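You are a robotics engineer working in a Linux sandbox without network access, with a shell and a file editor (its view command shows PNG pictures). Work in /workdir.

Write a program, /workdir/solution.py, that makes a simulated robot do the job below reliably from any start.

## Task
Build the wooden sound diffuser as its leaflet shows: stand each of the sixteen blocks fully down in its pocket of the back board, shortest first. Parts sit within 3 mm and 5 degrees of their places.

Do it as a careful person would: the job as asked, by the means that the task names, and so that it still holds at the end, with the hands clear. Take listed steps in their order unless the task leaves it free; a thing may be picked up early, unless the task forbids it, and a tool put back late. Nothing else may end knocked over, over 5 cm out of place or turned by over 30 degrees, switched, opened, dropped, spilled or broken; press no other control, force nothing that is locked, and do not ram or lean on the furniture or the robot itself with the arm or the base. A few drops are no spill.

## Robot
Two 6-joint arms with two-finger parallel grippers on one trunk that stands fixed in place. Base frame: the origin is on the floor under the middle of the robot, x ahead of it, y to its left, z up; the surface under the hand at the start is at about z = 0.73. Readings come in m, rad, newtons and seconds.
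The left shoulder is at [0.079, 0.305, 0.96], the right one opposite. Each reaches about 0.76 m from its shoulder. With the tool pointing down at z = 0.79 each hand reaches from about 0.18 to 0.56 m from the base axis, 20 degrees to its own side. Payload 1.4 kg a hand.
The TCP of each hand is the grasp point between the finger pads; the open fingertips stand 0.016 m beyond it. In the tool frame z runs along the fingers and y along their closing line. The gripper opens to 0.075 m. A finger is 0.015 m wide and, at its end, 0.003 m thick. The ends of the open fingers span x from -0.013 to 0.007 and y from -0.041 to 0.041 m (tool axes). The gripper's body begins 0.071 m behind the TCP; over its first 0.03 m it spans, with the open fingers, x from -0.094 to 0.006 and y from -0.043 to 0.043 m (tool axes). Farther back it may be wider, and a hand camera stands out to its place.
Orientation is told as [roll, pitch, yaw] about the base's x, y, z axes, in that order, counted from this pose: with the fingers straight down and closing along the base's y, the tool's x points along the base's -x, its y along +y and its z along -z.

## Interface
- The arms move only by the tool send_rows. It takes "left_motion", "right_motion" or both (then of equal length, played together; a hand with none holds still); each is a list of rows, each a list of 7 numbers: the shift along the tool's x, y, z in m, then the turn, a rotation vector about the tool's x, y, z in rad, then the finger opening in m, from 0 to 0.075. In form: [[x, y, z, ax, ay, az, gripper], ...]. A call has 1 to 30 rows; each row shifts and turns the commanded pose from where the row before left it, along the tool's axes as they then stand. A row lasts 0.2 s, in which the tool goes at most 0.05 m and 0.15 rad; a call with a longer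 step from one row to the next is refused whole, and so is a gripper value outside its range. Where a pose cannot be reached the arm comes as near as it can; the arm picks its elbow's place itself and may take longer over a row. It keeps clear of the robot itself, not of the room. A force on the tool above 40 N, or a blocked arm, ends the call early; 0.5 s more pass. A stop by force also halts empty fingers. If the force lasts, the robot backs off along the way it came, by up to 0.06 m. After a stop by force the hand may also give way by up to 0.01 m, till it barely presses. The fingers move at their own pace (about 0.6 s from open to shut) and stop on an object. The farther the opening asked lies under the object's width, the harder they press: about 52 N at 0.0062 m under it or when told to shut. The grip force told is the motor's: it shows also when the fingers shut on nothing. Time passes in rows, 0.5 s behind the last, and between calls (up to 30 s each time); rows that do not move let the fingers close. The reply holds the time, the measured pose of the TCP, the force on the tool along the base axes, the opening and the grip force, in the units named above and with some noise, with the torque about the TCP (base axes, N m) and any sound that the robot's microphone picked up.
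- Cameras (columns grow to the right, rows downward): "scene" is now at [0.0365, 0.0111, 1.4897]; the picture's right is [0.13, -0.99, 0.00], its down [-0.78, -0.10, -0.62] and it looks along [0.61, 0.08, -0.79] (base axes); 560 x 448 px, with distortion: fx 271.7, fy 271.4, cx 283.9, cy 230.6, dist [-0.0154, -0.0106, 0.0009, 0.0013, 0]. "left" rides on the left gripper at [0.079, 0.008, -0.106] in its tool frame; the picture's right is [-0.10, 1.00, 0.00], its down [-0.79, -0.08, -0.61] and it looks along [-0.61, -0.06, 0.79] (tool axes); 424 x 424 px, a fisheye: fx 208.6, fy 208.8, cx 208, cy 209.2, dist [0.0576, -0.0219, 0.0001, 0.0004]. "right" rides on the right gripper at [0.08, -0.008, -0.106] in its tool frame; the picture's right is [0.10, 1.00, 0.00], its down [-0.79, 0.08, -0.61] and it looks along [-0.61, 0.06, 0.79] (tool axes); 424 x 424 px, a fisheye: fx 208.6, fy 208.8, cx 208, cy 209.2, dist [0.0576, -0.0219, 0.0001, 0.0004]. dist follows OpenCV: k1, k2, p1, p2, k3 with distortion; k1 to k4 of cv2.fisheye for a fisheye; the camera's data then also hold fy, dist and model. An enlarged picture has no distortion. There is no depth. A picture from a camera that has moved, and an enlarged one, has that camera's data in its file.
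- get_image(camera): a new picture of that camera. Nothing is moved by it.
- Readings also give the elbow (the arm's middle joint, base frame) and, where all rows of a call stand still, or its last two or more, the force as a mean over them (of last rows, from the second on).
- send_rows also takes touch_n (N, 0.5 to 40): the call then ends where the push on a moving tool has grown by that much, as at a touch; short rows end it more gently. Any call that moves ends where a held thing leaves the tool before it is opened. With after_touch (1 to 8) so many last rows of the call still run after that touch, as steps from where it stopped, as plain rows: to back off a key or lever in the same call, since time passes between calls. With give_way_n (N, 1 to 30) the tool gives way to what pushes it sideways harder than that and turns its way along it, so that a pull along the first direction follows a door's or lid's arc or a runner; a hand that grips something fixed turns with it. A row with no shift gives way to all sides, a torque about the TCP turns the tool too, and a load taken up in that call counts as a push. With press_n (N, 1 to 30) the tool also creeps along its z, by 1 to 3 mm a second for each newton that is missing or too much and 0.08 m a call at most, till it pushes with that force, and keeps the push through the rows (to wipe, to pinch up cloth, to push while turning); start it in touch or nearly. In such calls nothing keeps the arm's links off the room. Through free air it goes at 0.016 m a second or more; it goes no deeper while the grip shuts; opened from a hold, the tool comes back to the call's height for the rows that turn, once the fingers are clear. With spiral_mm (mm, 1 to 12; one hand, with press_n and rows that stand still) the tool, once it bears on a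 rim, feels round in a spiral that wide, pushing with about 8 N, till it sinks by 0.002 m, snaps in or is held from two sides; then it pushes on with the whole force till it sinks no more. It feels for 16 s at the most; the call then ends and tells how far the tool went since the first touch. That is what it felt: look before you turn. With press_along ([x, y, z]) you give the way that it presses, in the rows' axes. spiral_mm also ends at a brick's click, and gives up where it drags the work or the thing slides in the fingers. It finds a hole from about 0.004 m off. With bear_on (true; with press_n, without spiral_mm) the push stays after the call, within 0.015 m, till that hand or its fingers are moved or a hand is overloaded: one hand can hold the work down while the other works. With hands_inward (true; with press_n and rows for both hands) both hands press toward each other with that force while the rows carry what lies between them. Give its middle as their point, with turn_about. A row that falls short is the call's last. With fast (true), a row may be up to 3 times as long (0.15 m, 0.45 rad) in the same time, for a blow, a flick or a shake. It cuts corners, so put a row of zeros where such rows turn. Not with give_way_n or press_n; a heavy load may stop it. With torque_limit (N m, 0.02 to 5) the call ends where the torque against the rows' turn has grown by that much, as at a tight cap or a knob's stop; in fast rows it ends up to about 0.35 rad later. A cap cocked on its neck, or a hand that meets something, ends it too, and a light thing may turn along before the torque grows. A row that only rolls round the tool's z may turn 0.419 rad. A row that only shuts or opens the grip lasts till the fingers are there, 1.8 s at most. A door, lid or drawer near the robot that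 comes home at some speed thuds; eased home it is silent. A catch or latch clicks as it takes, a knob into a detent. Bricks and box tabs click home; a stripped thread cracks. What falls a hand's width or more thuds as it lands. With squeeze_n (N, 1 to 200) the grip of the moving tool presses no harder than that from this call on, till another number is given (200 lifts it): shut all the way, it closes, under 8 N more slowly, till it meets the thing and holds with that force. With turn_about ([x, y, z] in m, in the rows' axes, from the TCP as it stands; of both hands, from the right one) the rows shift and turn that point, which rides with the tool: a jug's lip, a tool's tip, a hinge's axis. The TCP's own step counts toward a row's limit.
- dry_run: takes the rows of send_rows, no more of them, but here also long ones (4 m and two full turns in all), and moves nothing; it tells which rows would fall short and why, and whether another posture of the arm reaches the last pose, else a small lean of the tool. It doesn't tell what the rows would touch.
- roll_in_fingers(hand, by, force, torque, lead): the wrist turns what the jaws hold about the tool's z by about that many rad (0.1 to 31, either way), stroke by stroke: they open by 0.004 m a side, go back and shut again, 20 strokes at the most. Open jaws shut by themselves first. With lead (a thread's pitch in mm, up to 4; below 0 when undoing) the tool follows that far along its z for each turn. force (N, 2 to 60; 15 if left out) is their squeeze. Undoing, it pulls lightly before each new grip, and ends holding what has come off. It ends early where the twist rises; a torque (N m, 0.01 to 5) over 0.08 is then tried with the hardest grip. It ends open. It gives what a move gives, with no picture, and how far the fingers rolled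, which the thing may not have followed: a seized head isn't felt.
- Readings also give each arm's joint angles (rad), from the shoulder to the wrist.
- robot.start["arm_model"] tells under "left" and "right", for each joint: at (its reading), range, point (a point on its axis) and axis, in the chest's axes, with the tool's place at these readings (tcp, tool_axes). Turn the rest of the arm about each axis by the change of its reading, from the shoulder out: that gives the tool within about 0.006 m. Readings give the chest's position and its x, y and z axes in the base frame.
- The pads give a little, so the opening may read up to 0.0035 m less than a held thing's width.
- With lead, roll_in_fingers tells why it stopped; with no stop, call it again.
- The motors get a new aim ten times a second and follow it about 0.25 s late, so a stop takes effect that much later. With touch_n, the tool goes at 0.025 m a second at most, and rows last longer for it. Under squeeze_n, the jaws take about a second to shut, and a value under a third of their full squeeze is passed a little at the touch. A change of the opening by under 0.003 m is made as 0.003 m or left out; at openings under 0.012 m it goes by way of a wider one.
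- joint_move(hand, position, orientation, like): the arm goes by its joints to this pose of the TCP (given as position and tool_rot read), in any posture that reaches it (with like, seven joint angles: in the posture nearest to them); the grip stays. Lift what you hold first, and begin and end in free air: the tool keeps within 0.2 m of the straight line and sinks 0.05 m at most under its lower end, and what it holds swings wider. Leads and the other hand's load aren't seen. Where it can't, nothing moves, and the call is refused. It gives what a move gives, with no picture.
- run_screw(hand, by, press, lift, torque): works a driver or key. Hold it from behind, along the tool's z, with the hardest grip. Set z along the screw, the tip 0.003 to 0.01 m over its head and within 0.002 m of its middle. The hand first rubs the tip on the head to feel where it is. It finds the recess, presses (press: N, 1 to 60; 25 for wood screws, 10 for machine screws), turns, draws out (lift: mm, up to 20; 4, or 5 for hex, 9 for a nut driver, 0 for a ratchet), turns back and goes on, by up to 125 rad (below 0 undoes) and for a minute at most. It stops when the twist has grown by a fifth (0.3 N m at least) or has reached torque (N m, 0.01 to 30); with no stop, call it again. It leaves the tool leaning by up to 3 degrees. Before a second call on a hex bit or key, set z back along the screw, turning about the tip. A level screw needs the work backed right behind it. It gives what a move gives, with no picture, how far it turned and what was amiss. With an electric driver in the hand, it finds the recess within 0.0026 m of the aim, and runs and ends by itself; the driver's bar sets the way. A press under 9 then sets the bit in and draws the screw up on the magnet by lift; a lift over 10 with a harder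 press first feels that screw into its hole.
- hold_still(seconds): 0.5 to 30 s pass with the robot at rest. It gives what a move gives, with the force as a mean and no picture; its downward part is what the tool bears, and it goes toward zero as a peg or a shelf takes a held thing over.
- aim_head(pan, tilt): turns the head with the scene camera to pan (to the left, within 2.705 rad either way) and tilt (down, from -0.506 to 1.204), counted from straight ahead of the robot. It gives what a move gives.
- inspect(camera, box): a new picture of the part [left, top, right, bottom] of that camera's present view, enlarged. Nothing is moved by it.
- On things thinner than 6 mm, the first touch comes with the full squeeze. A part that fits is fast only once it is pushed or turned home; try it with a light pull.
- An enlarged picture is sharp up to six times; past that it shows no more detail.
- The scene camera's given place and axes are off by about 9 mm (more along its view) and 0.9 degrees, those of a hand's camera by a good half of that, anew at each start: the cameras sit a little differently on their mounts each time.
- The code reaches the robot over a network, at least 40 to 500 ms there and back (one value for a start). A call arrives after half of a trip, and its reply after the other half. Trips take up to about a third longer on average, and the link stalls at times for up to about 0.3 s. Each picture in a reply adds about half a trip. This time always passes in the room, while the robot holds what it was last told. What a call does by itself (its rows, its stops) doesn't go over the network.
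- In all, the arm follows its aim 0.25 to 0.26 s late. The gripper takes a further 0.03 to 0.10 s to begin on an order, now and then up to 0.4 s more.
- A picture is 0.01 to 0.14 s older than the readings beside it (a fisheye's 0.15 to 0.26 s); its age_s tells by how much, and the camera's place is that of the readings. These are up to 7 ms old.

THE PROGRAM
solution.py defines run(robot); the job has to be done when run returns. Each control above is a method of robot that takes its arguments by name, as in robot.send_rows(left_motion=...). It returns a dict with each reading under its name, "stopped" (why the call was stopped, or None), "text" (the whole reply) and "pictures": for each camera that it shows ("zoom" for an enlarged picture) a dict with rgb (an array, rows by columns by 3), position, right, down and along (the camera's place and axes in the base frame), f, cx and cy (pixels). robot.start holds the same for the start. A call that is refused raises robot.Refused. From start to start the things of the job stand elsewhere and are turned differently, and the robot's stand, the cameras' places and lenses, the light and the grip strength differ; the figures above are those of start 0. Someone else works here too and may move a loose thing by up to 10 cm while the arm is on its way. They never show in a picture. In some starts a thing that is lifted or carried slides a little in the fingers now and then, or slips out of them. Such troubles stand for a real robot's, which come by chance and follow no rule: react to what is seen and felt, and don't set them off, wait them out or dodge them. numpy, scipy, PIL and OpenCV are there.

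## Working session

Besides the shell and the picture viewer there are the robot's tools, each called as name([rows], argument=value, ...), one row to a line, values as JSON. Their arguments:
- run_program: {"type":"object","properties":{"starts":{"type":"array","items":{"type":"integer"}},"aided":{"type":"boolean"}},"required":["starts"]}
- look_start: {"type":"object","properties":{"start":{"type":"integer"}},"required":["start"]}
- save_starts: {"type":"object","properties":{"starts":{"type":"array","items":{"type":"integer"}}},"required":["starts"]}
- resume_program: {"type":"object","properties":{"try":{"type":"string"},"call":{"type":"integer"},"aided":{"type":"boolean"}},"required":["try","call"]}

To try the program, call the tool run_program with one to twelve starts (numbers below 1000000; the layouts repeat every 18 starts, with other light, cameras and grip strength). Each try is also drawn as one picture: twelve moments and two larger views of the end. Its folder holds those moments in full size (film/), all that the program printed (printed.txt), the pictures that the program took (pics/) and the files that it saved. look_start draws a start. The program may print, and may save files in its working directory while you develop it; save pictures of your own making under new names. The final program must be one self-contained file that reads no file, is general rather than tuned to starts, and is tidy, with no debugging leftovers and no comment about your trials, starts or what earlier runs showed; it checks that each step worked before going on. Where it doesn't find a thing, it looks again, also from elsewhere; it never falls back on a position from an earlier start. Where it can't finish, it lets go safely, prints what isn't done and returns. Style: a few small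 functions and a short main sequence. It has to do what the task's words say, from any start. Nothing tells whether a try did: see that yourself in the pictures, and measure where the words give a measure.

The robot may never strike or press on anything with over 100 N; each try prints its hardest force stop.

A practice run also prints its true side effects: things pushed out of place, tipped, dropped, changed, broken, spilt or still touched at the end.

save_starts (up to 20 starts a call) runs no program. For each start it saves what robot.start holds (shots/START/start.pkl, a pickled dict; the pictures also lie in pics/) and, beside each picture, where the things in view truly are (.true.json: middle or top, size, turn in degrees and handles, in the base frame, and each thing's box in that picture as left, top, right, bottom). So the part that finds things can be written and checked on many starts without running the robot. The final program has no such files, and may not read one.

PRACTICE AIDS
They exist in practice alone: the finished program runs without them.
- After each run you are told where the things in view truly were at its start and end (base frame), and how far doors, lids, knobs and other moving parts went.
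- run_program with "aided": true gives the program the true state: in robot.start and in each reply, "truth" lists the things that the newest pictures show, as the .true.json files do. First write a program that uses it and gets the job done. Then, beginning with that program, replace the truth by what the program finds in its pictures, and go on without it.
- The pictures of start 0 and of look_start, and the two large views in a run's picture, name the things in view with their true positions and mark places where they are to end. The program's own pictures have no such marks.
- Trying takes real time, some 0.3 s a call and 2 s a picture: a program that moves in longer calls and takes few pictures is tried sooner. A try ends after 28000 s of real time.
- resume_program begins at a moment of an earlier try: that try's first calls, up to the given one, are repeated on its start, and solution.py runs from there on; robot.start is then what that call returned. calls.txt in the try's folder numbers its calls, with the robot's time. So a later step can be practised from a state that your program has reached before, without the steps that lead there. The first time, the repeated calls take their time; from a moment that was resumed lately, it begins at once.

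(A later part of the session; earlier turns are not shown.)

run_program(starts=[0], aided=true)

```text
start 0: the program ran to its end; ended at 17 s after 15 calls; force stops 0; side effects: none; picture: runs/002_start0/film.png
truly, at the start (base frame, m): pale diffuser block middle [0.551, -0.213, 0.745], turned 97.0 degrees; pale diffuser block middle [0.586, -0.146, 0.745], turned -133.0 degrees; pale diffuser block middle [0.306, 0.13, 0.745], turned -100.0 degrees; pale diffuser block middle [0.592, -0.324, 0.745], turned 144.0 degrees; orange diffuser block middle [0.592, 0.196, 0.755], turned 45.0 degrees; orange diffuser block middle [0.454, -0.336, 0.755], turned 69.0 degrees; orange diffuser block middle [0.293, -0.2, 0.755], turned 63.0 degrees; orange diffuser block middle [0.327, 0.224, 0.755], turned -82.0 degrees; teal diffuser block middle [0.488, 0.133, 0.765], turned -56.0 degrees; teal diffuser block middle [0.46, -0.266, 0.765], turned -25.0 degrees; teal diffuser block middle [0.319, -0.296, 0.765], turned 146.0 degrees; teal diffuser block middle [0.494, 0.214, 0.765], turned 100.0 degrees; dark diffuser block middle [0.376, -0.213, 0.775], turned -95.0 degrees; dark diffuser block middle [0.562, 0.122, 0.775], turned -144.0 degrees; dark diffuser block middle [0.378, 0.118, 0.775], turned 22.0 degrees; dark diffuser block middle [0.574, 0.005, 0.775], turned -111.0 degrees
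truly, at the end (base frame, m): pale diffuser block middle [0.551, -0.213, 0.745], turned 97.0 degrees; pale diffuser block middle [0.586, -0.146, 0.745], turned -133.0 degrees; pale diffuser block middle [0.306, 0.13, 0.745], turned -100.0 degrees; pale diffuser block middle [0.592, -0.324, 0.745], turned 144.0 degrees; orange diffuser block middle [0.592, 0.196, 0.755], turned 45.0 degrees; orange diffuser block middle [0.454, -0.336, 0.755], turned 69.0 degrees; orange diffuser block middle [0.293, -0.2, 0.755], turned 63.0 degrees; orange diffuser block middle [0.327, 0.224, 0.755], turned -82.0 degrees; teal diffuser block middle [0.488, 0.133, 0.765], turned -56.0 degrees; teal diffuser block middle [0.46, -0.266, 0.765], turned -25.0 degrees; teal diffuser block middle [0.319, -0.296, 0.765], turned 146.0 degrees; teal diffuser block middle [0.494, 0.214, 0.765], turned 100.0 degrees; dark diffuser block middle [0.376, -0.213, 0.775], turned -95.0 degrees; dark diffuser block middle [0.562, 0.122, 0.775], turned -144.0 degrees; dark diffuser block middle [0.378, 0.118, 0.775], turned 22.0 degrees; dark diffuser block middle [0.574, 0.005, 0.775], turned -111.0 degrees
its end (1 is at the shoulder); short by 0.248 m and 0.0 rad; no clear posture reaches the last pose from here)', 'truth': [{'name': 'pale diffuser block', 'centre': [0.551, -0.213, 0.745], 'size': [0.04, 0.04, 0.03], 'yaw': 97.0, 'tilt': 0, 'foot_top_z': [0.73, 0.76]}, {'name': 'pale diffuser block', 'centre': [0.586, -0.146, 0.745], 'size': [0.04, 0.04, 0.03], 'yaw': -133.0, 'tilt': 0, 'foot_top_z': [0.73, 0.76]}, {'name': 'pale diffuser block', 'centre': [0.306, 0.13, 0.745], 'size': [0.04, 0.04, 0.03], 'yaw': -100.0, 'tilt': 0, 'foot_top_z': [0.73, 0.76]}, {'name': 'pale diffuser block', 'centre':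 [0.592, -0.324, 0.745], 'size': [0.04, 0.04, 0.03], 'yaw': 144.0, 'tilt': 0, 'foot_top_z': [0.73, 0.76]}, {'name': 'orange diffuser block', 'centre': [0.592, 0.196, 0.755], 'size': [0.04, 0.04, 0.05], 'yaw': 45.0, 'tilt': 0, 'foot_top_z': [0.73, 0.78]}, {'name': 'orange diffuser block', 'centre': [0.454, -0.336, 0.755], 'size': [0.04, 0.04, 0.05], 'yaw': 69.0, 'tilt': 0, 'foot_top_z': [0.73, 0.78]}, {'name': 'orange diffuser block', 'centre': [0.293, -0.2, 0.755], 'size': [0.04, 0.04, 0.05], 'yaw': 63.0, 'tilt': 0, 'foot_top_z': [0.73, 0.78]}, {'name': 'orange diffuser block', 'centre': [0.327, 0.224, 0.755], 'size': [0.04, 0.04, 0.05], 'yaw': -82.0, 'tilt': 0, 'foot_top_z': [0.73, 0.78]}, {'name': 'teal diffuser block', 'centre': [0.488, 0.133, 0.765], 'size': [0.04, 0.04, 0.07], 'yaw': -56.0, 'tilt': 0, 'foot_top_z': [0.73, 0.8]}, {'name': 'teal diffuser block', 'centre': [0.46, -0.266, 0.765], 'size': [0.04, 0.04, 0.07], 'yaw': -25.0, 'tilt': 0, 'foot_top_z': [0.73, 0.8]}, {'name': 'teal diffuser block', 'centre': [0.319, -0.296, 0.765], 'size': [0.04, 0.04, 0.07], 'yaw': 146.0, 'tilt': 0, 'foot_top_z': [0.73, 0.8]}, {'name': 'teal diffuser block', 'centre': [0.494, 0.214, 0.765], 'size': [0.04, 0.04, 0.07], 'yaw': 100.0, 'tilt': 0, 'foot_top_z': [0.73, 0.8]}, {'name': 'dark diffuser block', 'centre': [0.376, -0.213, 0.775], 'size': [0.04, 0.04, 0.09], 'yaw': -95.0, 'tilt': 0, 'foot_top_z': [0.73, 0.82]}, {'name': 'dark diffuser block', 'centre': [0.562, 0.122, 0.775], 'size': [0.04, 0.04, 0.09], 'yaw': -144.0, 'tilt': 0, 'foot_top_z': [0.73, 0.82]}, {'name': 'dark diffuser block', 'centre': [0.378, 0.118, 0.775], 'size': [0.04, 0.04, 0.09], 'yaw': 22.0, 'tilt': 0, 'foot_top_z': [0.73, 0.82]}, {'name': 'dark diffuser block', 'centre': [0.574, 0.005, 0.775], 'size': [0.04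, 0.04, 0.09], 'yaw': -111.0, 'tilt': 0, 'foot_top_z': [0.73, 0.82]}], 'pictures': {}}
```

```bash
cd /workdir; ls -R runs/002_start0; cat runs/002_start0/calls.txt | cut -c1-200; cut -c1-500 runs/002_start0/printed.txt | grep -v -e 'chest' -e elbow| head -150
```

```text
runs/002_start0:
calls.txt
film
film.png
pics
printed.txt
solution.py

runs/002_start0/film:
00_0s.png
01_0s.png
02_5s.png
03_5s.png
04_5s.png
05_5s.png
06_12s.png
07_12s.png
08_12s.png
09_12s.png
10_17s.png
11_17s.png

runs/002_start0/pics:
000_left.json
000_left.png
000_right.json
000_right.png
000_scene.json
000_scene.png
003_scene.json
003_scene.png
004_zoom.json
004_zoom.png
005_zoom.json
005_zoom.png
006_zoom.json
006_zoom.png
010_right.json
010_right.png
011_zoom.json
011_zoom.png
014_right.json
014_right.png
015_zoom.json
015_zoom.png
1 3.5 s send_rows
2 4.9 s aim_head
3 5.2 s get_image
4 5.5 s inspect
5 5.9 s inspect
6 6.3 s inspect
7 7.8 s hold_still
8 11.7 s send_rows
9 11.9 s get_image
10 12.3 s inspect
11 13.8 s hold_still
12 15.7 s send_rows
13 16.0 s get_image
14 16.4 s inspect
15 16.7 s dry_run
['Refused', 'start']
2.0857176780700684 time: 3.5
left_position: [0.2804, 0.4495, 1.0167]
left_tool_rot: [0.009, 0.009, 0.009]
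left_force: [-2.3, -1.1, -2.8]
left_torque: [0.03, 0.0, 0.09]
left_finger_gap: 0.075
left_grasp_force: 0.0
left_joint angles: [-0.51, 0.133, 0.0, 1.539, 1.473, 1.581, -0.501]
right_position: [0.2503, -0.5182, 1.0199]
right_tool_rot: [-0.016, 0.002, -0.014]
right_force: [-2.6, 2.7, -2.1]
right_torque: [-0.04, 0.0, -0.01]
right_finger_gap: 0.075
right_grasp_force: 0.0
right_joint angles: [-0.745, 0.188, 0.0, 1.459, 1.484, 1.583, -0.73]
left joints allow a turn about the tool's z of: [1.571, -2.793]
right joints allow a turn about the tool's z of: [2.967, -1.222]
time: 4.9
left_position: [0.2789, 0.4488, 1.0173]
left_tool_rot: [0.003, 0.014, 0.002]
left_force: [-1.6, -2.4, -1.8]
left_torque: [0.03, 0.01, 0.05]
left_finger_gap: 0.075
left_grasp_force: 0.1
left_joint angles: [-0.51, 0.133, 0.0, 1.538, 1.482, 1.581, -0.508]
right_position: [0.2496, -0.5178, 1.0204]
right_tool_rot: [-0.012, 0.005, -0.005]
right_force: [-1.9, 3.0, -1.9]
right_torque: [-0.03, 0.0, -0.06]
right_finger_gap: 0.075
right_grasp_force: 0.0
right_joint angles: [-0.745, 0.188, 0.0, 1.459, 1.491, 1.583, -0.74]
head pan, tilt: [-0.099, 1.002] dict_keys([])
taken dict_keys(['stopped', 'text', 'taken', 'truth', 'pictures'])
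4.44 times; it has an f, cx and cy of its own
{'position': array([ 0.0301, -0.0075,  1.4819]), 'right': array([-0.0994, -0.9951,  0.    ]), 'down': array([-0.8382,  0.0837, -0.5389]), 'along': array([ 0.5362, -0.0536, -0.8424]), 'f': 1206.9, 'cx': 293.1, 'cy': 131.7, 'age_s': 0.025, 'rgb': (445, 560, 3)}
3.09 times; it has an f, cx and cy of its own
{'position': array([ 0.0301, -0.0075,  1.4819]), 'right': array([-0.0994, -0.9951,  0.    ]), 'down': array([-0.8382,  0.0837, -0.5389]), 'along': array([ 0.5362, -0.0536, -0.8424]), 'f': 838.6, 'cx': 302.1, 'cy': 408.6, 'age_s': 0.037, 'rgb': (445, 560, 3)}
1.98 times; it has an f, cx and cy of its own
{'position': array([ 0.0301, -0.0075,  1.4819]), 'right': array([-0.0994, -0.9951,  0.    ]), 'down': array([-0.8382,  0.0837, -0.5389]), 'along': array([ 0.5362, -0.0536, -0.8424]), 'f': 538.8, 'cx': 280.4, 'cy': 198.0, 'age_s': 0.03, 'rgb': (445, 560, 3)}
time: 7.8
left_position: [0.279, 0.449, 1.0175]
left_tool_rot: [0.003, 0.014, 0.004]
left_force: [-1.1, -2.6, -2.2]
left_mean force: [-1.32, -1.56, -1.9]
left_torque: [0.02, 0.02, 0.04]
left_finger_gap: 0.075
left_grasp_force: 0.1
left_joint angles: [-0.511, 0.133, 0.0, 1.538, 1.482, 1.581, -0.508]
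right_position: [0.2496, -0.518, 1.0205]
right_tool_rot: [-0.012, 0.004, -0.007]
right_force: [-2.1, 3.0, -2.5]
right_mean force: [-1.72, 2.97, -1.95]
right_torque: [-0.04, 0.02, -0.02]
right_finger_gap: 0.075
right_grasp_force: 0.0
right_joint angles: [-0.745, 0.188, 0.0, 1.457, 1.491, 1.583, -0.74]
head pan, tilt: [-0.099, 1.002]
time: 11.7
left_position: [0.2792, 0.4492, 1.0178]
left_tool_rot: [0.003, 0.012, 0.004]
left_force: [-1.5, -0.7, -1.0]
left_torque: [0.06, -0.02, 0.07]
left_finger_gap: 0.075
left_grasp_force: 0.0
left_joint angles: [-0.511, 0.133, 0.0, 1.536, 1.482, 1.58, -0.508]
right_position: [0.4223, -0.039, 0.9286]
right_tool_rot: [0.033, -0.037, 0.026]
right_force: [-3.7, -2.4, -1.7]
right_torque: [0.0, -0.02, 0.05]
right_finger_gap: 0.075
right_grasp_force: 0.0
right_joint angles: [0.569, 0.876, 0.0, 0.768, 1.449, 1.56, 0.543]
right joints allow a turn about the tool's z of: [1.396, -2.618]
head pan, tilt: [-0.099, 1.002]
taken
{'position': array([ 0.3357, -0.0526,  1.0368]), 'right': array([-0.1128,  0.9934,  0.0197]), 'down': array([0.7768, 0.0759, 0.6252]), 'along': array([ 0.6195,  0.0858, -0.7803]), 'f': 362.1, 'cx': 206.8, 'cy': 280.7, 'age_s': 0.175, 'rgb': (424, 424, 3)}
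time: 15.7
left_position: [0.2792, 0.4493, 1.018]
left_tool_rot: [0.005, 0.01, 0.004]
left_force: [-1.6, -1.9, -1.7]
left_torque: [0.05, -0.02, 0.04]
left_finger_gap: 0.075
left_grasp_force: 0.0
left_joint angles: [-0.511, 0.133, 0.0, 1.534, 1.482, 1.58, -0.508]
right_position: [0.4189, -0.0398, 0.8357]
right_tool_rot: [0.003, 0.004, 0.003]
right_force: [1.2, 0.3, 0.6]
right_torque: [-0.01, 0.08, 0.06]
right_finger_gap: 0.075
right_grasp_force: 0.1
right_joint angles: [0.572, 0.929, 0.0, 1.052, 1.162, 1.566, 0.567]
right joints allow a turn about the tool's z of: [1.396, -2.618]
head pan, tilt: [-0.099, 1.002]
taken
{'stopped': None, 'text': 'right hand would fall short: row 1 (row 1: joint 4 at its end (1 is at the shoulder); short by 0.248 m and 0.0 rad; no clear posture reaches the last pose from here)', 'right hand would fall short': 'row 1 (row 1: joint 4 at its end (1 is at the shoulder); short by 0.248 m and 0.0 rad; no clear posture reaches the last pose from here)', 'truth': [{'name': 'pale diffuser block', 'centre': [0.551, -0.213, 0.745], 'size': [0.04, 0.04, 0.03], 'yaw': 97.0, 'tilt': 0, 'foot_
```

```bash
cd /workdir; cat > dev/mont.py <<'EOF'
import sys
from PIL import Image
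out=sys.argv[1]; cols=int(sys.argv[2]); sc=float(sys.argv[3]); ims=[Image.open(f).convert('RGB') for f in sys.argv[4:]]
w=int(max(i.width for i in ims)*sc); h=int(max(i.height for i in ims)*sc)
W=Image.new('RGB',(w*cols,h*((len(ims)+cols-1)//cols)))
for k,i in enumerate(ims): W.paste(i.resize((int(i.width*sc),int(i.height*sc)),Image.LANCZOS),(w*(k%cols),h*(k//cols)))
W.save(out)
EOF
cd runs/002_start0/pics; python3 /workdir/dev/mont.py /workdir/dev/z.png 2 1.5 003_scene.png 004_zoom.png 005_zoom.png 006_zoom.png;  python3 /workdir/dev/mont.py /workdir/dev/z2.png 2 1.5 010_right.png 011_zoom.png 014_right.png 015_zoom.png
```

```text
(no output)
```

View /workdir/dev/z.png

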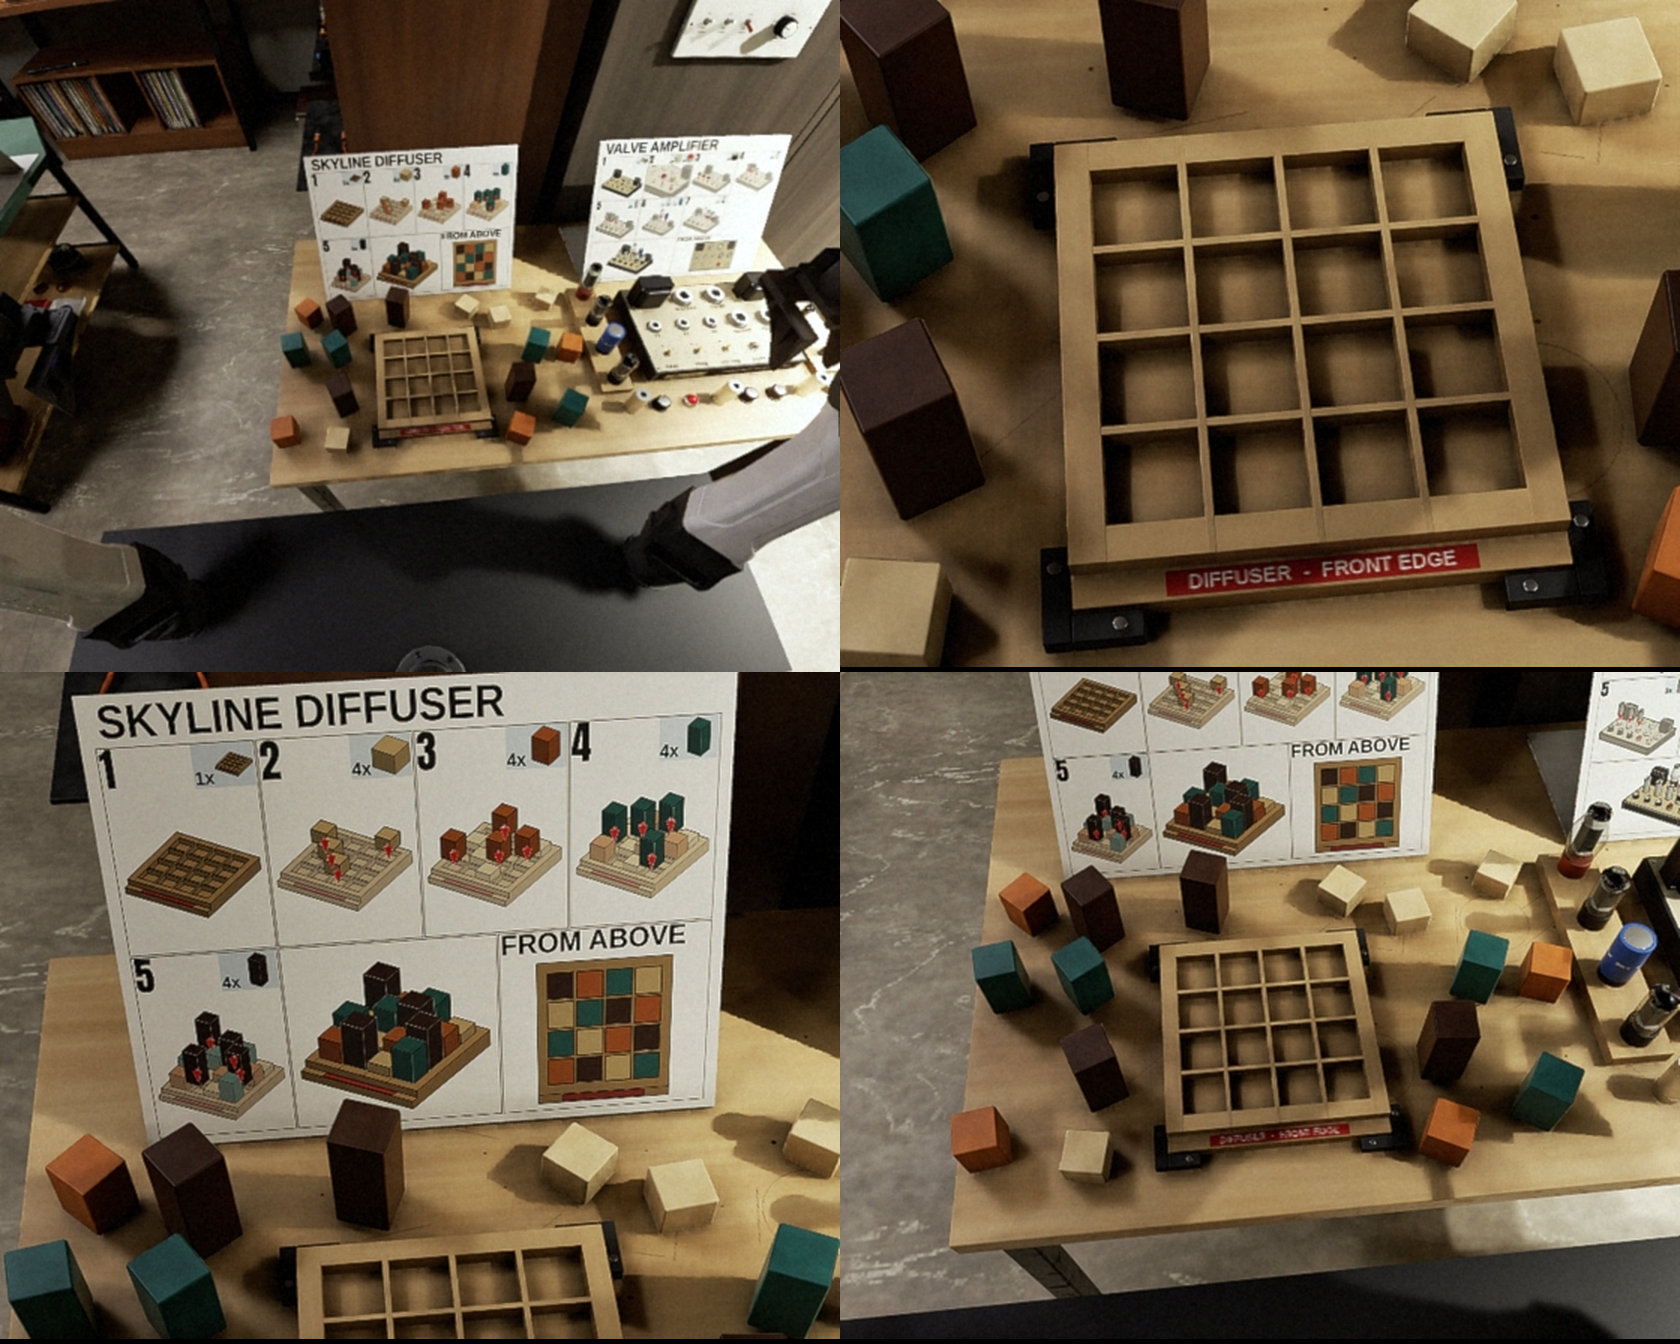

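View /workdir/dev/z2.png

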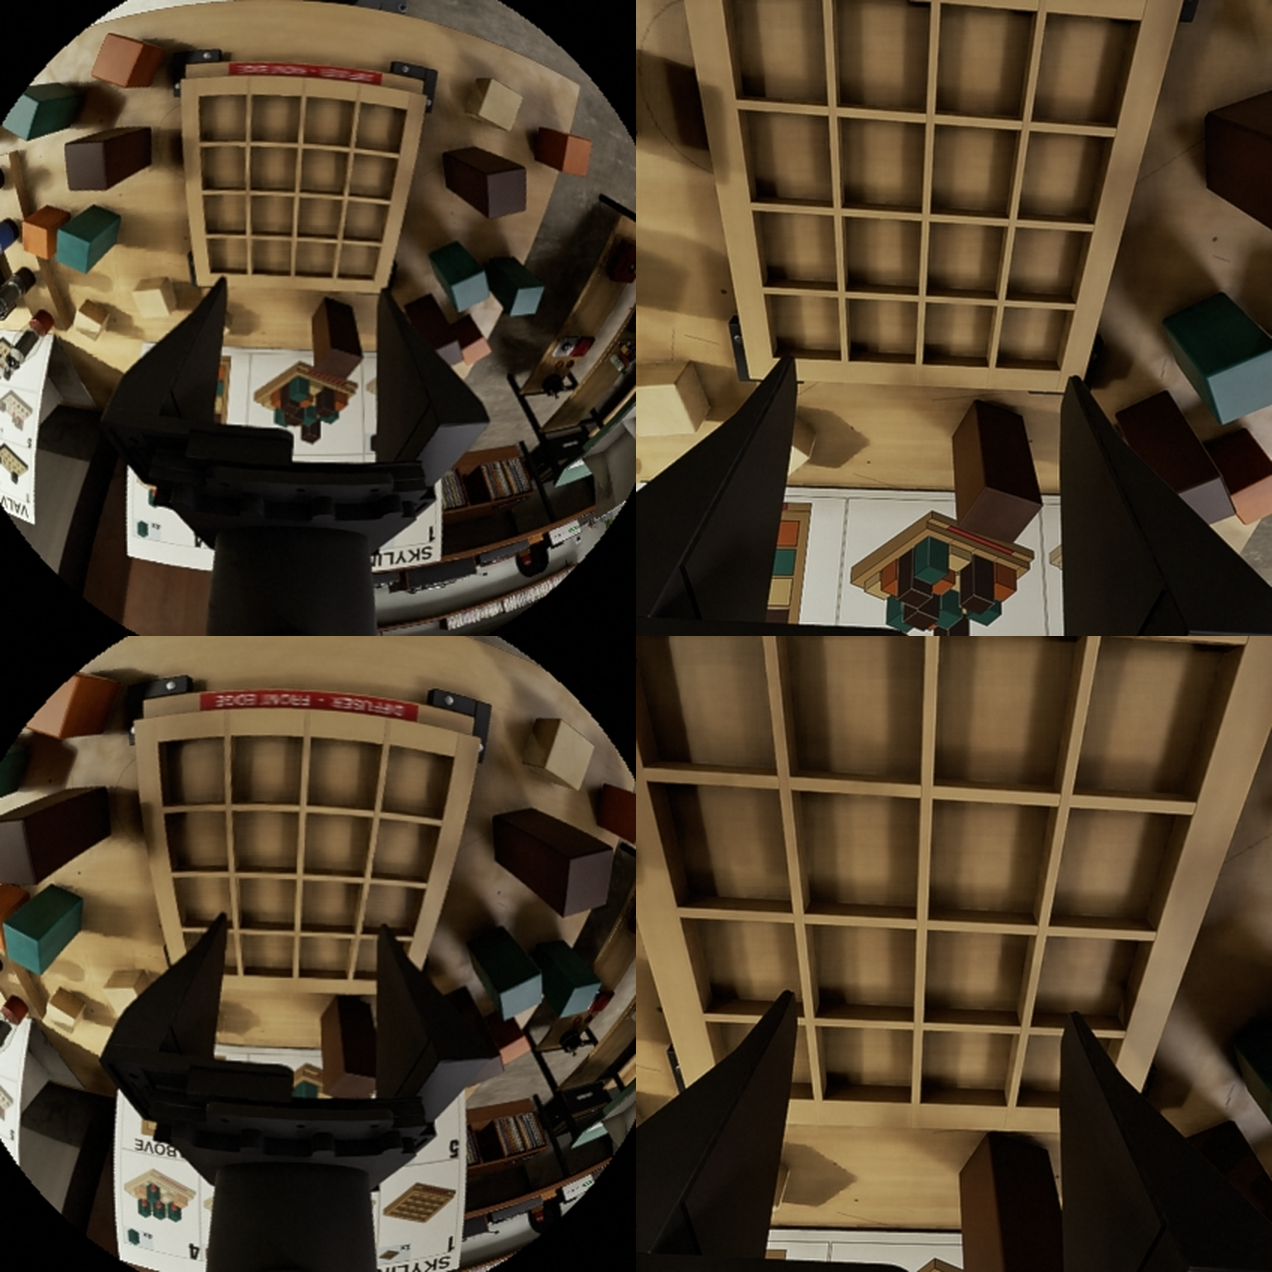

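```bash
cd /workdir; cat > dev/ex_common.py <<'EOF'
import numpy as np, time, pickle
from scipy.spatial.transform import Rotation as Rot
R0=np.diag([-1.,1,-1])
def pose(r,h):
    return np.array(r[h+'_position']), Rot.from_euler('xyz',r[h+'_tool_rot']).as_matrix()@R0
def rows(p0,Ra,p1,Rb,g,n=None):
    rv=Rot.from_matrix(Ra.T@Rb).as_rotvec()
    n=n or int(max(1,np.ceil(max(np.linalg.norm(p1-p0)/0.04,np.linalg.norm(rv)/0.13))))
    out=[];R=Ra
    for i in range(n):
        out.append([*map(float,R.T@(p1-p0)/n),*map(float,rv/n),g]); R=R@Rot.from_rotvec(rv/n).as_matrix()
    return out
def proj(p,X):
    d=np.array(X)-p['position']; return p['cx']+p['f']*d@p['right']/(d@p['along']), p['cy']+p['f']*d@p['down']/(d@p['along'])
def ori(yaw,lean): return Rot.from_euler('ZY',[yaw,-lean],degrees=True).as_matrix()@R0
LOG=[]
class A:
    def __init__(s,robot,h): s.r=robot; s.h=h; s.p,s.R=pose(robot.start,h); s.g=0.075
    def go(s,p,R=None,g=None,n=None,pad=0,tag='',**k):
        R=s.R if R is None else R; s.g=s.g if g is None else g; p=np.array(p,float)
        rw=rows(s.p,s.R,p,R,s.g,n)+[[0,0,0,0,0,0,s.g]]*pad
        r=s.r.send_rows(**{s.h+'_motion':rw},**k); s.p,s.R=p,R
        return s.show(r,tag)
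    def show(s,r,tag=''):
        q,Q=pose(r,s.h); s.last=r
        LOG.append((tag,s.h,s.p,s.R,{k:v for k,v in r.items() if k not in('pictures','truth')}))
        print(tag,r['time'],s.h[0],np.round(s.p,4),'e',np.round((q-s.p)*1e3,1),np.round(Rot.from_matrix(Q@s.R.T).as_rotvec(degrees=True),1),r[s.h+'_joint angles'],r[s.h+'_force'],r['stopped'] or '')
        return r
    def pic(s,cam,box,tag=''):
        r=s.r.inspect(camera=cam,box=box); LOG.append(('pic'+tag,s.h,s.p,s.R,{'pic':r['pictures']['zoom'],'last':LOG[-1][4] if 'pic' not in LOG[-1][4] else LOG[-1][4]['last'],'cam':cam,'truth':r.get('truth')})); return r['pictures']['zoom']
def save(): pickle.dump(LOG,open('log.pkl','wb'))
EOF
cat dev/ex_common.py > solution.py; cat >> solution.py <<'EOF'
def run(robot):
    L,R=A(robot,'left'),A(robot,'right')
    L.go([0.28,0.45,1.0],R0)
    robot.aim_head(pan=-0.1,tilt=1.0)
    p=robot.get_image(camera='scene')['pictures']['scene']
    def shot(g):
        u,v=proj(p,R.p+R.R@[0,0,-0.08]); R.pic('scene',[int(u-70),int(v-56),int(u+70),int(v+56)],'grip')
    R.go([0.45,-0.2,1.0],ori(0,45))
    Rv=Rot.from_euler('y',-60,degrees=True).as_matrix()@R0
    R.go([0.55,-0.2,1.0],ori(0,90)@Rot.from_euler('z',0,degrees=True).as_matrix(),pad=3); shot(0)
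    R.go([0.55,-0.2,1.0],ori(0,90)@Rot.from_euler('z',90,degrees=True).as_matrix(),pad=3); shot(0)
    Rs=ori(60,90)
    R.go([0.42,-0.0,1.0],Rs@Rot.from_euler('z',45,degrees=True).as_matrix(),pad=3); shot(0)
    R.go([0.42,-0.0,1.0],Rs@Rot.from_euler('z',-45,degrees=True).as_matrix(),pad=3); shot(0)
    R.go([0.42,-0.0,1.0],g=0.04,pad=5); shot(0)
    R.go([0.42,-0.0,1.0],Rs@Rot.from_euler('z',45,degrees=True).as_matrix(),pad=3); shot(0)
    R.go([0.42,-0.04,0.93],ori(0,20),g=0.075)
    c=np.array([0.42,-0.04,0.84])
    R.go(c,ori(0,20),tag='down')
    for i in range(4): R.show(robot.hold_still(seconds=0.5),'hold')
    for ax in range(3):
        for k in [1,2,3,4,3,2,1,0]:
            R.go(c+np.eye(3)[ax]*0.001*k,tag='s%d'%ax)
    R.show(robot.hold_still(seconds=3),'hold')
    for k in [1,2,3,2,1,0]:
        R.go(c,ori(k,20),tag='yaw')
    for k in [1,2,3,2,1,0]:
        R.go(c,ori(0,20+k),tag='lean')
    for yaw,lean,P in [(0,20,c),(0,0,c),(0,35,c+[0,0,0.04]),(90,20,c+[0,0,0.02]),(90,0,c),(-70,0,c+[-0.03,-0.03,0.01]),(0,20,c+[0.08,0.06,0.01]),(0,20,c+[0.08,-0.06,0.01]),(0,20,c+[-0.05,-0.06,0.02]),(0,20,c)]:
        R.go(P+[0,0,0.03],ori(yaw,lean)); R.go(P,pad=3,tag='view'); R.pic('right',[90,60,330,300],'board')
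    save()
EOF
```

```text
(no output)
```

run_program(starts=[0])

```text
start 0: the program ran to its end; ended at 116 s after 89 calls; force stops 0; side effects: none; picture: runs/003_start0/film.png
truly, at the start (base frame, m): pale diffuser block middle [0.551, -0.213, 0.745], turned 97.0 degrees; pale diffuser block middle [0.586, -0.146, 0.745], turned -133.0 degrees; pale diffuser block middle [0.306, 0.13, 0.745], turned -100.0 degrees; pale diffuser block middle [0.592, -0.324, 0.745], turned 144.0 degrees; orange diffuser block middle [0.592, 0.196, 0.755], turned 45.0 degrees; orange diffuser block middle [0.454, -0.336, 0.755], turned 69.0 degrees; orange diffuser block middle [0.293, -0.2, 0.755], turned 63.0 degrees; orange diffuser block middle [0.327, 0.224, 0.755], turned -82.0 degrees; teal diffuser block middle [0.488, 0.133, 0.765], turned -56.0 degrees; teal diffuser block middle [0.46, -0.266, 0.765], turned -25.0 degrees; teal diffuser block middle [0.319, -0.296, 0.765], turned 146.0 degrees; teal diffuser block middle [0.494, 0.214, 0.765], turned 100.0 degrees; dark diffuser block middle [0.376, -0.213, 0.775], turned -95.0 degrees; dark diffuser block middle [0.562, 0.122, 0.775], turned -144.0 degrees; dark diffuser block middle [0.378, 0.118, 0.775], turned 22.0 degrees; dark diffuser block middle [0.574, 0.005, 0.775], turned -111.0 degrees
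truly, at the end (base frame, m): pale diffuser block middle [0.551, -0.213, 0.745], turned 97.0 degrees; pale diffuser block middle [0.586, -0.146, 0.745], turned -133.0 degrees; pale diffuser block middle [0.306, 0.13, 0.745], turned -100.0 degrees; pale diffuser block middle [0.592, -0.324, 0.745], turned 144.0 degrees; orange diffuser block middle [0.592, 0.196, 0.755], turned 45.0 degrees; orange diffuser block middle [0.454, -0.336, 0.755], turned 69.0 degrees; orange diffuser block middle [0.293, -0.2, 0.755], turned 63.0 degrees; orange diffuser block middle [0.327, 0.224, 0.755], turned -82.0 degrees; teal diffuser block middle [0.488, 0.133, 0.765], turned -56.0 degrees; teal diffuser block middle [0.46, -0.266, 0.765], turned -25.0 degrees; teal diffuser block middle [0.319, -0.296, 0.765], turned 146.0 degrees; teal diffuser block middle [0.494, 0.214, 0.765], turned 100.0 degrees; dark diffuser block middle [0.376, -0.213, 0.775], turned -95.0 degrees; dark diffuser block middle [0.562, 0.122, 0.775], turned -144.0 degrees; dark diffuser block middle [0.378, 0.118, 0.775], turned 22.0 degrees; dark diffuser block middle [0.574, 0.005, 0.775], turned -111.0 degrees
07] [0.4, 0.4, -1.2] 
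view 78.2 r [ 0.42 -0.04  0.84] e [3.  0.2 7.3] [-0.2 -0.9  0.3] [0.648, 0.62, 0.0, 1.539, 0.688, 1.789, 0.609] [0.8, 0.2, 0.9] 
 80.0 r [ 0.42 -0.04  0.87] e [11.8  5.7  1.8] [ 0.9 -4.5 -0.6] [0.578, 0.878, 0.0, 0.99, 1.201, 1.6, 0.588] [-4.2, -2.6, -1.0] 
view 81.6 r [ 0.42 -0.04  0.84] e [0.3 1.8 8.2] [-0.  -1.  -0.2] [0.578, 0.908, 0.0, 1.035, 1.183, 1.58, 0.581] [-1.6, -0.2, 1.1] 
 83.8 r [ 0.42 -0.04  0.91] e [-7.  -2.5 -9.4] [-0.7  3.5  0.9] [0.705, 0.41, 0.0, 1.681, 0.616, 1.918, 0.607] [2.6, 2.0, 1.1] 
view 85.4 r [ 0.42 -0.04  0.88] e [1.  0.1 8.2] [ 0.8 -0.   0.4] [0.707, 0.408, 0.0, 1.758, 0.476, 1.941, 0.609] [1.4, -0.1, 1.5] 
 89.1 r [ 0.42 -0.04  0.89] e [0.7 2.9 4. ] [ 0.3 -1.5 -2.4] [0.606, 0.588, 0.0, 1.391, 0.922, 1.306, -0.895] [-4.1, -1.5, -0.5] 
view 90.6 r [ 0.42 -0.04  0.86] e [0.2 3.  8.9] [-0.2 -0.9 -0.1] [0.606, 0.625, 0.0, 1.433, 0.867, 1.299, -0.935] [1.2, 1.6, 1.3] 
 92.3 r [ 0.42 -0.04  0.87] e [4.1 7.7 2.4] [ 3.5 -1.2  0.9] [0.696, 0.829, 0.0, 1.075, 1.183, 1.536, -0.888] [-2.4, -3.5, 0.0] 
view 93.9 r [ 0.42 -0.04  0.84] e [2.7 1.7 8. ] [ 1.1 -0.6  0.3] [0.698, 0.862, 0.0, 1.121, 1.14, 1.562, -0.878] [0.6, -0.9, 1.3] 
 99.4 r [ 0.39 -0.07  0.88] e [-5.   1.9 -7.1] [-0.3  1.3  3.5] [0.506, 0.545, 0.0, 1.559, 1.061, 1.566, 1.667] [2.5, 2.0, -0.7] 
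view 101.0 r [ 0.39 -0.07  0.85] e [0.6 4.6 6.6] [ 0.8 -0.7  1.3] [0.508, 0.546, 0.0, 1.627, 0.953, 1.566, 1.705] [0.1, 0.7, 2.2] 
 104.3 r [0.5  0.02 0.88] e [5.7 5.2 5.1] [ 2.7 -1.4 -2.4] [0.641, 1.18, 0.0, 0.368, 1.269, 1.766, 0.66] [-2.2, -2.4, -1.0] 
view 105.8 r [0.5  0.02 0.85] e [ -2.9  -2.6 -13.8] [-0.2  1.6 -0.6] [0.641, 1.152, 0.0, 0.611, 1.122, 1.766, 0.625] [6.4, 4.1, -0.1] 
 107.8 r [ 0.5  -0.1   0.88] e [ -2.8  -0.8 -10.5] [-1.3  1.3 -1.1] [0.445, 0.761, 0.0, 1.208, 0.89, 1.735, 0.438] [5.0, 2.3, 0.2] 
view 109.3 r [ 0.5  -0.1   0.85] e [ 0.7 -0.3 -0.2] [-0.5 -0.1 -0.3] [0.443, 0.759, 0.0, 1.292, 0.775, 1.728, 0.424] [2.3, 1.5, 0.6] 
 111.3 r [ 0.37 -0.1   0.89] e [ 2.1  0.6 -4.5] [-0.2  1.   1.4] [0.59, 0.314, 0.0, 1.831, 0.714, 1.749, 0.539] [2.1, 1.0, 0.5] 
view 112.9 r [ 0.37 -0.1   0.86] e [2.4 0.8 7.3] [ 0.6 -0.6  0.8] [0.593, 0.318, 0.0, 1.908, 0.606, 1.756, 0.553] [-0.4, -0.2, 0.5] 
 114.4 r [ 0.42 -0.04  0.87] e [5.6 3.5 6.2] [ 2.1 -2.3  1. ] [0.642, 0.564, 0.0, 1.515, 0.723, 1.766, 0.597] [-1.4, -1.6, -1.0] 
view 116.0 r [ 0.42 -0.04  0.84] e [2.1 1.6 8.9] [ 0.6 -0.5  0.8] [0.644, 0.614, 0.0, 1.539, 0.688, 1.77, 0.604] [0.4, 0.4, 2.2]
```

```bash
cd /workdir; head -62 runs/003_start0/printed.txt | cut -c1-190; ls runs/003_start0 runs/003_start0/pics | tr '\n' ' '
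```

```text
 1.3 l [0.28 0.45 1.  ] e [ 2.5  0.1 -8.3] [0.6 0.4 1.7] [-0.51, 0.133, 0.0, 1.639, 1.372, 1.583, -0.48] [-1.1, 0.3, -2.1] 
 5.2 r [ 0.45 -0.2   1.  ] e [-8.4 -1.8 -6.5] [-0.4  3.5  1.7] [0.307, 0.0, 0.0, 1.892, 0.546, 1.758, 0.206] [2.7, 1.4, 0.8] 
 8.0 r [ 0.55 -0.2   1.  ] e [-0.1  4.9  5.9] [ 0.7 -0.2  0.8] [0.305, 0.22, 0.0, 2.321, -0.974, 1.864, 0.012] [0.0, 1.3, 1.4] 
 12.3 r [ 0.55 -0.2   1.  ] e [1.9 2.8 8.1] [-0.7 -0.8 -0.1] [0.18, 0.34, 0.0, 2.412, -1.196, 1.752, 1.557] [-0.2, 0.0, 2.3] 
 16.1 r [ 0.42 -0.    1.  ] e [ 0.7 -4.5 -9.9] [-0.1  1.3 -0.8] [0.424, 0.278, 0.0, 2.384, -1.077, 0.962, 0.796] [-0.6, -0.6, -2.1] 
 20.4 r [ 0.42 -0.    1.  ] e [ 2.4  0.6 -4. ] [-0.2  1.4  0.1] [0.597, 0.171, 0.0, 2.485, -1.068, 1.119, -0.773] [2.8, 0.5, -0.8] 
 22.9 r [ 0.42 -0.    1.  ] e [ 2.1  0.3 -2.6] [0.  0.9 0.2] [0.597, 0.171, 0.0, 2.489, -1.08, 1.119, -0.775] [1.2, 0.0, -0.7] 
 27.2 r [ 0.42 -0.    1.  ] e [-5.  -0.1 -4.9] [-1.   0.6 -0.1] [0.44, 0.248, 0.0, 2.384, -1.037, 0.963, 0.771] [-2.2, -0.8, 1.3] 
 30.5 r [ 0.42 -0.04  0.93] e [5.8 6.1 3.2] [ 2.8 -1.8  1.4] [0.641, 0.531, 0.0, 1.337, 0.932, 1.751, 0.595] [-4.1, -2.4, -1.7] 
down 31.9 r [ 0.42 -0.04  0.84] e [-4.3 -3.5  7.9] [-0.5  1.1  0.6] [0.644, 0.614, 0.0, 1.538, 0.724, 1.77, 0.604] [0.9, 0.5, -0.1] 
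hold 33.2 r [ 0.42 -0.04  0.84] e [1.9 1.1 8.5] [ 0.6 -0.4  0.6] [0.644, 0.616, 0.0, 1.539, 0.689, 1.77, 0.606] [0.0, -0.1, 0.6] 
hold 34.5 r [ 0.42 -0.04  0.84] e [1.8 1.1 8.4] [ 0.6 -0.4  0.6] [0.644, 0.616, 0.0, 1.539, 0.689, 1.77, 0.606] [1.0, 0.3, 1.7] 
hold 35.7 r [ 0.42 -0.04  0.84] e [1.6 1.1 8.2] [ 0.6 -0.3  0.6] [0.644, 0.616, 0.0, 1.539, 0.689, 1.77, 0.606] [0.1, -0.1, 2.0] 
hold 36.9 r [ 0.42 -0.04  0.84] e [1.5 1.1 8.1] [ 0.6 -0.3  0.6] [0.644, 0.616, 0.0, 1.539, 0.689, 1.77, 0.606] [-0.4, 0.1, 1.7] 
s0 37.9 r [ 0.421 -0.04   0.84 ] e [0.7 1.  8. ] [ 0.6 -0.3  0.6] [0.644, 0.616, 0.0, 1.539, 0.688, 1.77, 0.604] [0.6, 0.0, 2.1] 
s0 38.8 r [ 0.422 -0.04   0.84 ] e [-0.3  0.9  8. ] [ 0.6 -0.3  0.6] [0.644, 0.616, 0.0, 1.541, 0.688, 1.77, 0.604] [-1.6, -1.6, 0.9] 
s0 39.8 r [ 0.423 -0.04   0.84 ] e [-1.1  0.5  7.2] [ 0.5 -0.3  0.6] [0.642, 0.618, 0.0, 1.539, 0.688, 1.77, 0.604] [-2.4, -1.6, 0.7] 
s0 40.9 r [ 0.424 -0.04   0.84 ] e [-2.1 -0.2  6. ] [ 0.5 -0.1  0.6] [0.641, 0.621, 0.0, 1.539, 0.688, 1.77, 0.604] [-1.8, -2.2, 0.8] 
s0 41.8 r [ 0.423 -0.04   0.84 ] e [-1.5  0.2  5.5] [ 0.5 -0.1  0.6] [0.642, 0.623, 0.0, 1.539, 0.688, 1.77, 0.604] [-0.8, -0.9, 0.9] 
s0 42.8 r [ 0.422 -0.04   0.84 ] e [-0.6  0.6  5.5] [ 0.5 -0.1  0.6] [0.642, 0.623, 0.0, 1.539, 0.688, 1.77, 0.604] [-0.6, -1.0, 0.3] 
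s0 43.7 r [ 0.421 -0.04   0.84 ] e [0.3 0.6 5.4] [ 0.4 -0.1  0.6] [0.644, 0.623, 0.0, 1.539, 0.688, 1.77, 0.604] [0.3, -0.1, 0.3] 
s0 44.7 r [ 0.42 -0.04  0.84] e [1.1 0.9 5.4] [ 0.4 -0.1  0.6] [0.644, 0.623, 0.0, 1.541, 0.688, 1.77, 0.606] [0.2, 0.3, 0.5] 
s1 45.6 r [ 0.42  -0.039  0.84 ] e [1.  0.  5.3] [ 0.4 -0.1  0.6] [0.644, 0.623, 0.0, 1.541, 0.688, 1.77, 0.606] [0.6, -1.0, 0.6] 
s1 46.6 r [ 0.42  -0.038  0.84 ] e [ 0.9 -0.9  5.2] [ 0.4 -0.1  0.6] [0.644, 0.623, 0.0, 1.541, 0.688, 1.77, 0.606] [0.1, -1.6, 1.2] 
s1 47.5 r [ 0.42  -0.037  0.84 ] e [ 0.8 -2.   5. ] [ 0.5 -0.1  0.6] [0.646, 0.623, 0.0, 1.541, 0.688, 1.77, 0.606] [-2.0, -1.2, 0.6] 
s1 48.5 r [ 0.42  -0.036  0.84 ] e [ 0.7 -2.7  4.9] [0.5 0.  0.6] [0.646, 0.623, 0.0, 1.539, 0.688, 1.77, 0.609] [-1.8, -1.8, 0.8] 
s1 49.5 r [ 0.42  -0.037  0.84 ] e [ 0.7 -1.7  4.9] [0.5 0.  0.6] [0.646, 0.623, 0.0, 1.539, 0.688, 1.77, 0.609] [-1.1, -1.5, 0.7] 
s1 50.4 r [ 0.42  -0.038  0.84 ] e [ 0.7 -0.7  4.8] [0.5 0.  0.6] [0.646, 0.623, 0.0, 1.541, 0.688, 1.77, 0.609] [-0.2, 0.1, 1.4] 
s1 51.5 r [ 0.42  -0.039  0.84 ] e [0.6 0.2 4.8] [0.5 0.  0.6] [0.646, 0.623, 0.0, 1.541, 0.688, 1.77, 0.609] [0.9, -1.3, 1.3] 
s1 52.5 r [ 0.42 -0.04  0.84] e [0.8 1.2 4.8] [ 0.5 -0.1  0.5] [0.646, 0.623, 0.0, 1.541, 0.688, 1.77, 0.609] [0.7, 0.3, 2.3] 
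s2 53.4 r [ 0.42  -0.04   0.841] e [0.9 1.1 3.7] [ 0.5 -0.1  0.5] [0.646, 0.623, 0.0, 1.541, 0.686, 1.77, 0.609] [0.4, 1.0, 0.6] 
s2 54.4 r [ 0.42  -0.04   0.842] e [0.8 1.1 2.7] [ 0.5 -0.1  0.5] [0.646, 0.623, 0.0, 1.541, 0.688, 1.77, 0.609] [1.1, 0.7, 0.4] 
s2 55.3 r [ 0.42  -0.04   0.843] e [0.8 1.1 1.7] [ 0.5 -0.1  0.5] [0.646, 0.623, 0.0, 1.541, 0.688, 1.77, 0.609] [0.4, 0.1, 1.0] 
s2 56.3 r [ 0.42  -0.04   0.844] e [0.7 1.  0.7] [ 0.5 -0.1  0.5] [0.646, 0.623, 0.0, 1.541, 0.688, 1.77, 0.609] [1.8, 0.2, -0.1] 
s2 57.2 r [ 0.42  -0.04   0.843] e [0.7 1.  1.6] [ 0.5 -0.1  0.6] [0.646, 0.623, 0.0, 1.541, 0.688, 1.77, 0.609] [-0.1, 0.5, 0.1] 
s2 58.2 r [ 0.42  -0.04   0.842] e [0.7 1.  2.6] [ 0.5 -0.1  0.6] [0.646, 0.623, 0.0, 1.541, 0.688, 1.77, 0.609] [1.0, 0.3, 1.1] 
s2 59.3 r [ 0.42  -0.04   0.841] e [0.6 1.  3.5] [0.5 0.  0.6] [0.646, 0.623, 0.0, 1.543, 0.688, 1.77, 0.609] [0.9, 1.0, 0.4] 
s2 60.2 r [ 0.42 -0.04  0.84] e [0.3 1.1 4.6] [0.4 0.  0.5] [0.646, 0.623, 0.0, 1.543, 0.686, 1.77, 0.609] [2.1, 0.9, 1.1] 
hold 64.0 r [ 0.42 -0.04  0.84] e [0.1 1.  4.3] [0.4 0.  0.5] [0.646, 0.623, 0.0, 1.543, 0.686, 1.77, 0.609] [-0.4, 0.3, 1.4] 
yaw 65.1 r [ 0.42 -0.04  0.84] e [0.1 0.8 4.2] [ 0.4  0.  -0.5] [0.646, 0.623, 0.0, 1.543, 0.686, 1.77, 0.607] [0.4, -0.3, 0.8] 
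yaw 66.0 r [ 0.42 -0.04  0.84] e [1.1 0.4 4. ] [ 0.3 -0.1 -0.8] [0.644, 0.623, 0.0, 1.543, 0.684, 1.77, 0.595] [0.7, -0.2, 0.6] 
yaw 67.0 r [ 0.42 -0.04  0.84] e [1.8 0.8 4.2] [ 0.1 -0.3 -0.9] [0.646, 0.623, 0.0, 1.545, 0.679, 1.77, 0.579] [1.4, 0.8, 0.3] 
yaw 67.9 r [ 0.42 -0.04  0.84] e [2.2 0.5 4.1] [ 0.1 -0.3  0.1] [0.644, 0.623, 0.0, 1.545, 0.677, 1.768, 0.576] [1.4, 0.9, 0.9] 
yaw 68.9 r [ 0.42 -0.04  0.84] e [2.2 0.5 4. ] [ 0.2 -0.3  0.9] [0.644, 0.623, 0.0, 1.545, 0.677, 1.77, 0.583] [0.2, 0.4, 0.6] 
yaw 69.9 r [ 0.42 -0.04  0.84] e [1.8 1.5 3.9] [ 0.5 -0.3  1.1] [0.646, 0.625, 0.0, 1.545, 0.677, 1.77, 0.599] [-0.1, -1.0, 1.1] 
lean 70.8 r [ 0.42 -0.04  0.84] e [0.2 0.4 2. ] [0.2 0.8 0.5] [0.646, 0.623, 0.0, 1.553, 0.675, 1.775, 0.609] [2.9, 1.0, 0.9] 
lean 71.8 r [ 0.42 -0.04  0.84] e [-1.2 -2.2 -4.2] [-0.2  1.4  0.3] [0.648, 0.623, 0.0, 1.581, 0.648, 1.785, 0.609] [3.2, 2.5, 0.2] 
lean 72.8 r [ 0.42 -0.04  0.84] e [ -2.5  -4.6 -10.2] [-0.5  2.1  0.3] [0.649, 0.623, 0.0, 1.607, 0.62, 1.794, 0.609] [3.3, 1.9, -0.2] 
lean 73.8 r [ 0.42 -0.04  0.84] e [-1.  -3.7 -9.8] [-0.3  0.7  0.3] [0.649, 0.623, 0.0, 1.609, 0.611, 1.794, 0.609] [0.3, -0.1, -1.5] 
lean 74.8 r [ 0.42 -0.04  0.84] e [-1.9 -4.5 -8.1] [-0.5  0.2  0.3] [0.648, 0.623, 0.0, 1.599, 0.632, 1.794, 0.609] [-1.3, -0.7, -0.5] 
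lean 75.7 r [ 0.42 -0.04  0.84] e [-0.2 -3.2 -2.9] [-0.5 -0.7  0.2] [0.648, 0.623, 0.0, 1.574, 0.654, 1.791, 0.609] [-1.8, -2.1, -0.9] 
 76.7 r [ 0.42 -0.04  0.87] e [  0.6  -2.  -15.7] [-1.   0.1  0.3] [0.648, 0.62, 0.0, 1.506, 0.744, 1.789, 0.607] [0.4, 0.4, -1.2] 
view 78.2 r [ 0.42 -0.04  0.84] e [3.  0.2 7.3] [-0.2 -0.9  0.3] [0.648, 0.62, 0.0, 1.539, 0.688, 1.789, 0.609] [0.8, 0.2, 0.9] 
 80.0 r [ 0.42 -0.04  0.87] e [11.8  5.7  1.8] [ 0.9 -4.5 -0.6] [0.578, 0.878, 0.0, 0.99, 1.201, 1.6, 0.588] [-4.2, -2.6, -1.0] 
view 81.6 r [ 0.42 -0.04  0.84] e [0.3 1.8 8.2] [-0.  -1.  -0.2] [0.578, 0.908, 0.0, 1.035, 1.183, 1.58, 0.581] [-1.6, -0.2, 1.1] 
 83.8 r [ 0.42 -0.04  0.91] e [-7.  -2.5 -9.4] [-0.7  3.5  0.9] [0.705, 0.41, 0.0, 1.681, 0.616, 1.918, 0.607] [2.6, 2.0, 1.1] 
view 85.4 r [ 0.42 -0.04  0.88] e [1.  0.1 8.2] [ 0.8 -0.   0.4] [0.707, 0.408, 0.0, 1.758, 0.476, 1.941, 0.609] [1.4, -0.1, 1.5] 
 89.1 r [ 0.42 -0.04  0.89] e [0.7 2.9 4. ] [ 0.3 -1.5 -2.4] [0.606, 0.588, 0.0, 1.391, 0.922, 1.306, -0.895] [-4.1, -1.5, -0.5] 
view 90.6 r [ 0.42 -0.04  0.86] e [0.2 3.  8.9] [-0.2 -0.9 -0.1] [0.606, 0.625, 0.0, 1.433, 0.867, 1.299, -0.935] [1.2, 1.6, 1.3] 
 92.3 r [ 0.42 -0.04  0.87] e [4.1 7.7 2.4] [ 3.5 -1.2  0.9] [0.696, 0.829, 0.0, 1.075, 1.183, 1.536, -0.888] [-2.4, -3.5, 0.0] 
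view 93.9 r [ 0.42 -0.04  0.84] e [2.7 1.7 8. ] [ 1.1 -0.6  0.3] [0.698, 0.862, 0.0, 1.121, 1.14, 1.562, -0.878] [0.6, -0.9, 1.3] 
 99.4 r [ 0.39 -0.07  0.88] e [-5.   1.9 -7.1] [-0.3  1.3  3.5] [0.506, 0.545, 0.0, 1.559, 1.061, 1.566, 1.667] [2.5, 2.0, -0.7] 
runs/003_start0: calls.txt film film.png log.pkl pics printed.txt solution.py  runs/003_start0/pics: 000_left.json 000_left.png 000_right.json 000_right.png 000_scene.json 000_scene.png 003_scene.json 003_scene.png 007_zoom.json 007_zoom.png 009_zoom.json 009_zoom.png 012_zoom.json 012_zoom.png 014_zoom.json 014_zoom.png 017_zoom.json 017_zoom.png 019_zoom.json 019_zoom.png 074_zoom.json 074_zoom.png 078_zoom.json 078_zoom.png 081_zoom.json 081_zoom.png 085_zoom.json 085_zoom.png 088_zoom.json 088_zoom.png 093_zoom.json 093_zoom.png 097_zoom.json 097_zoom.png 100_zoom.json 100_zoom.png 104_zoom.json 104_zoom.png 107_zoom.json 107_zoom.png 
```

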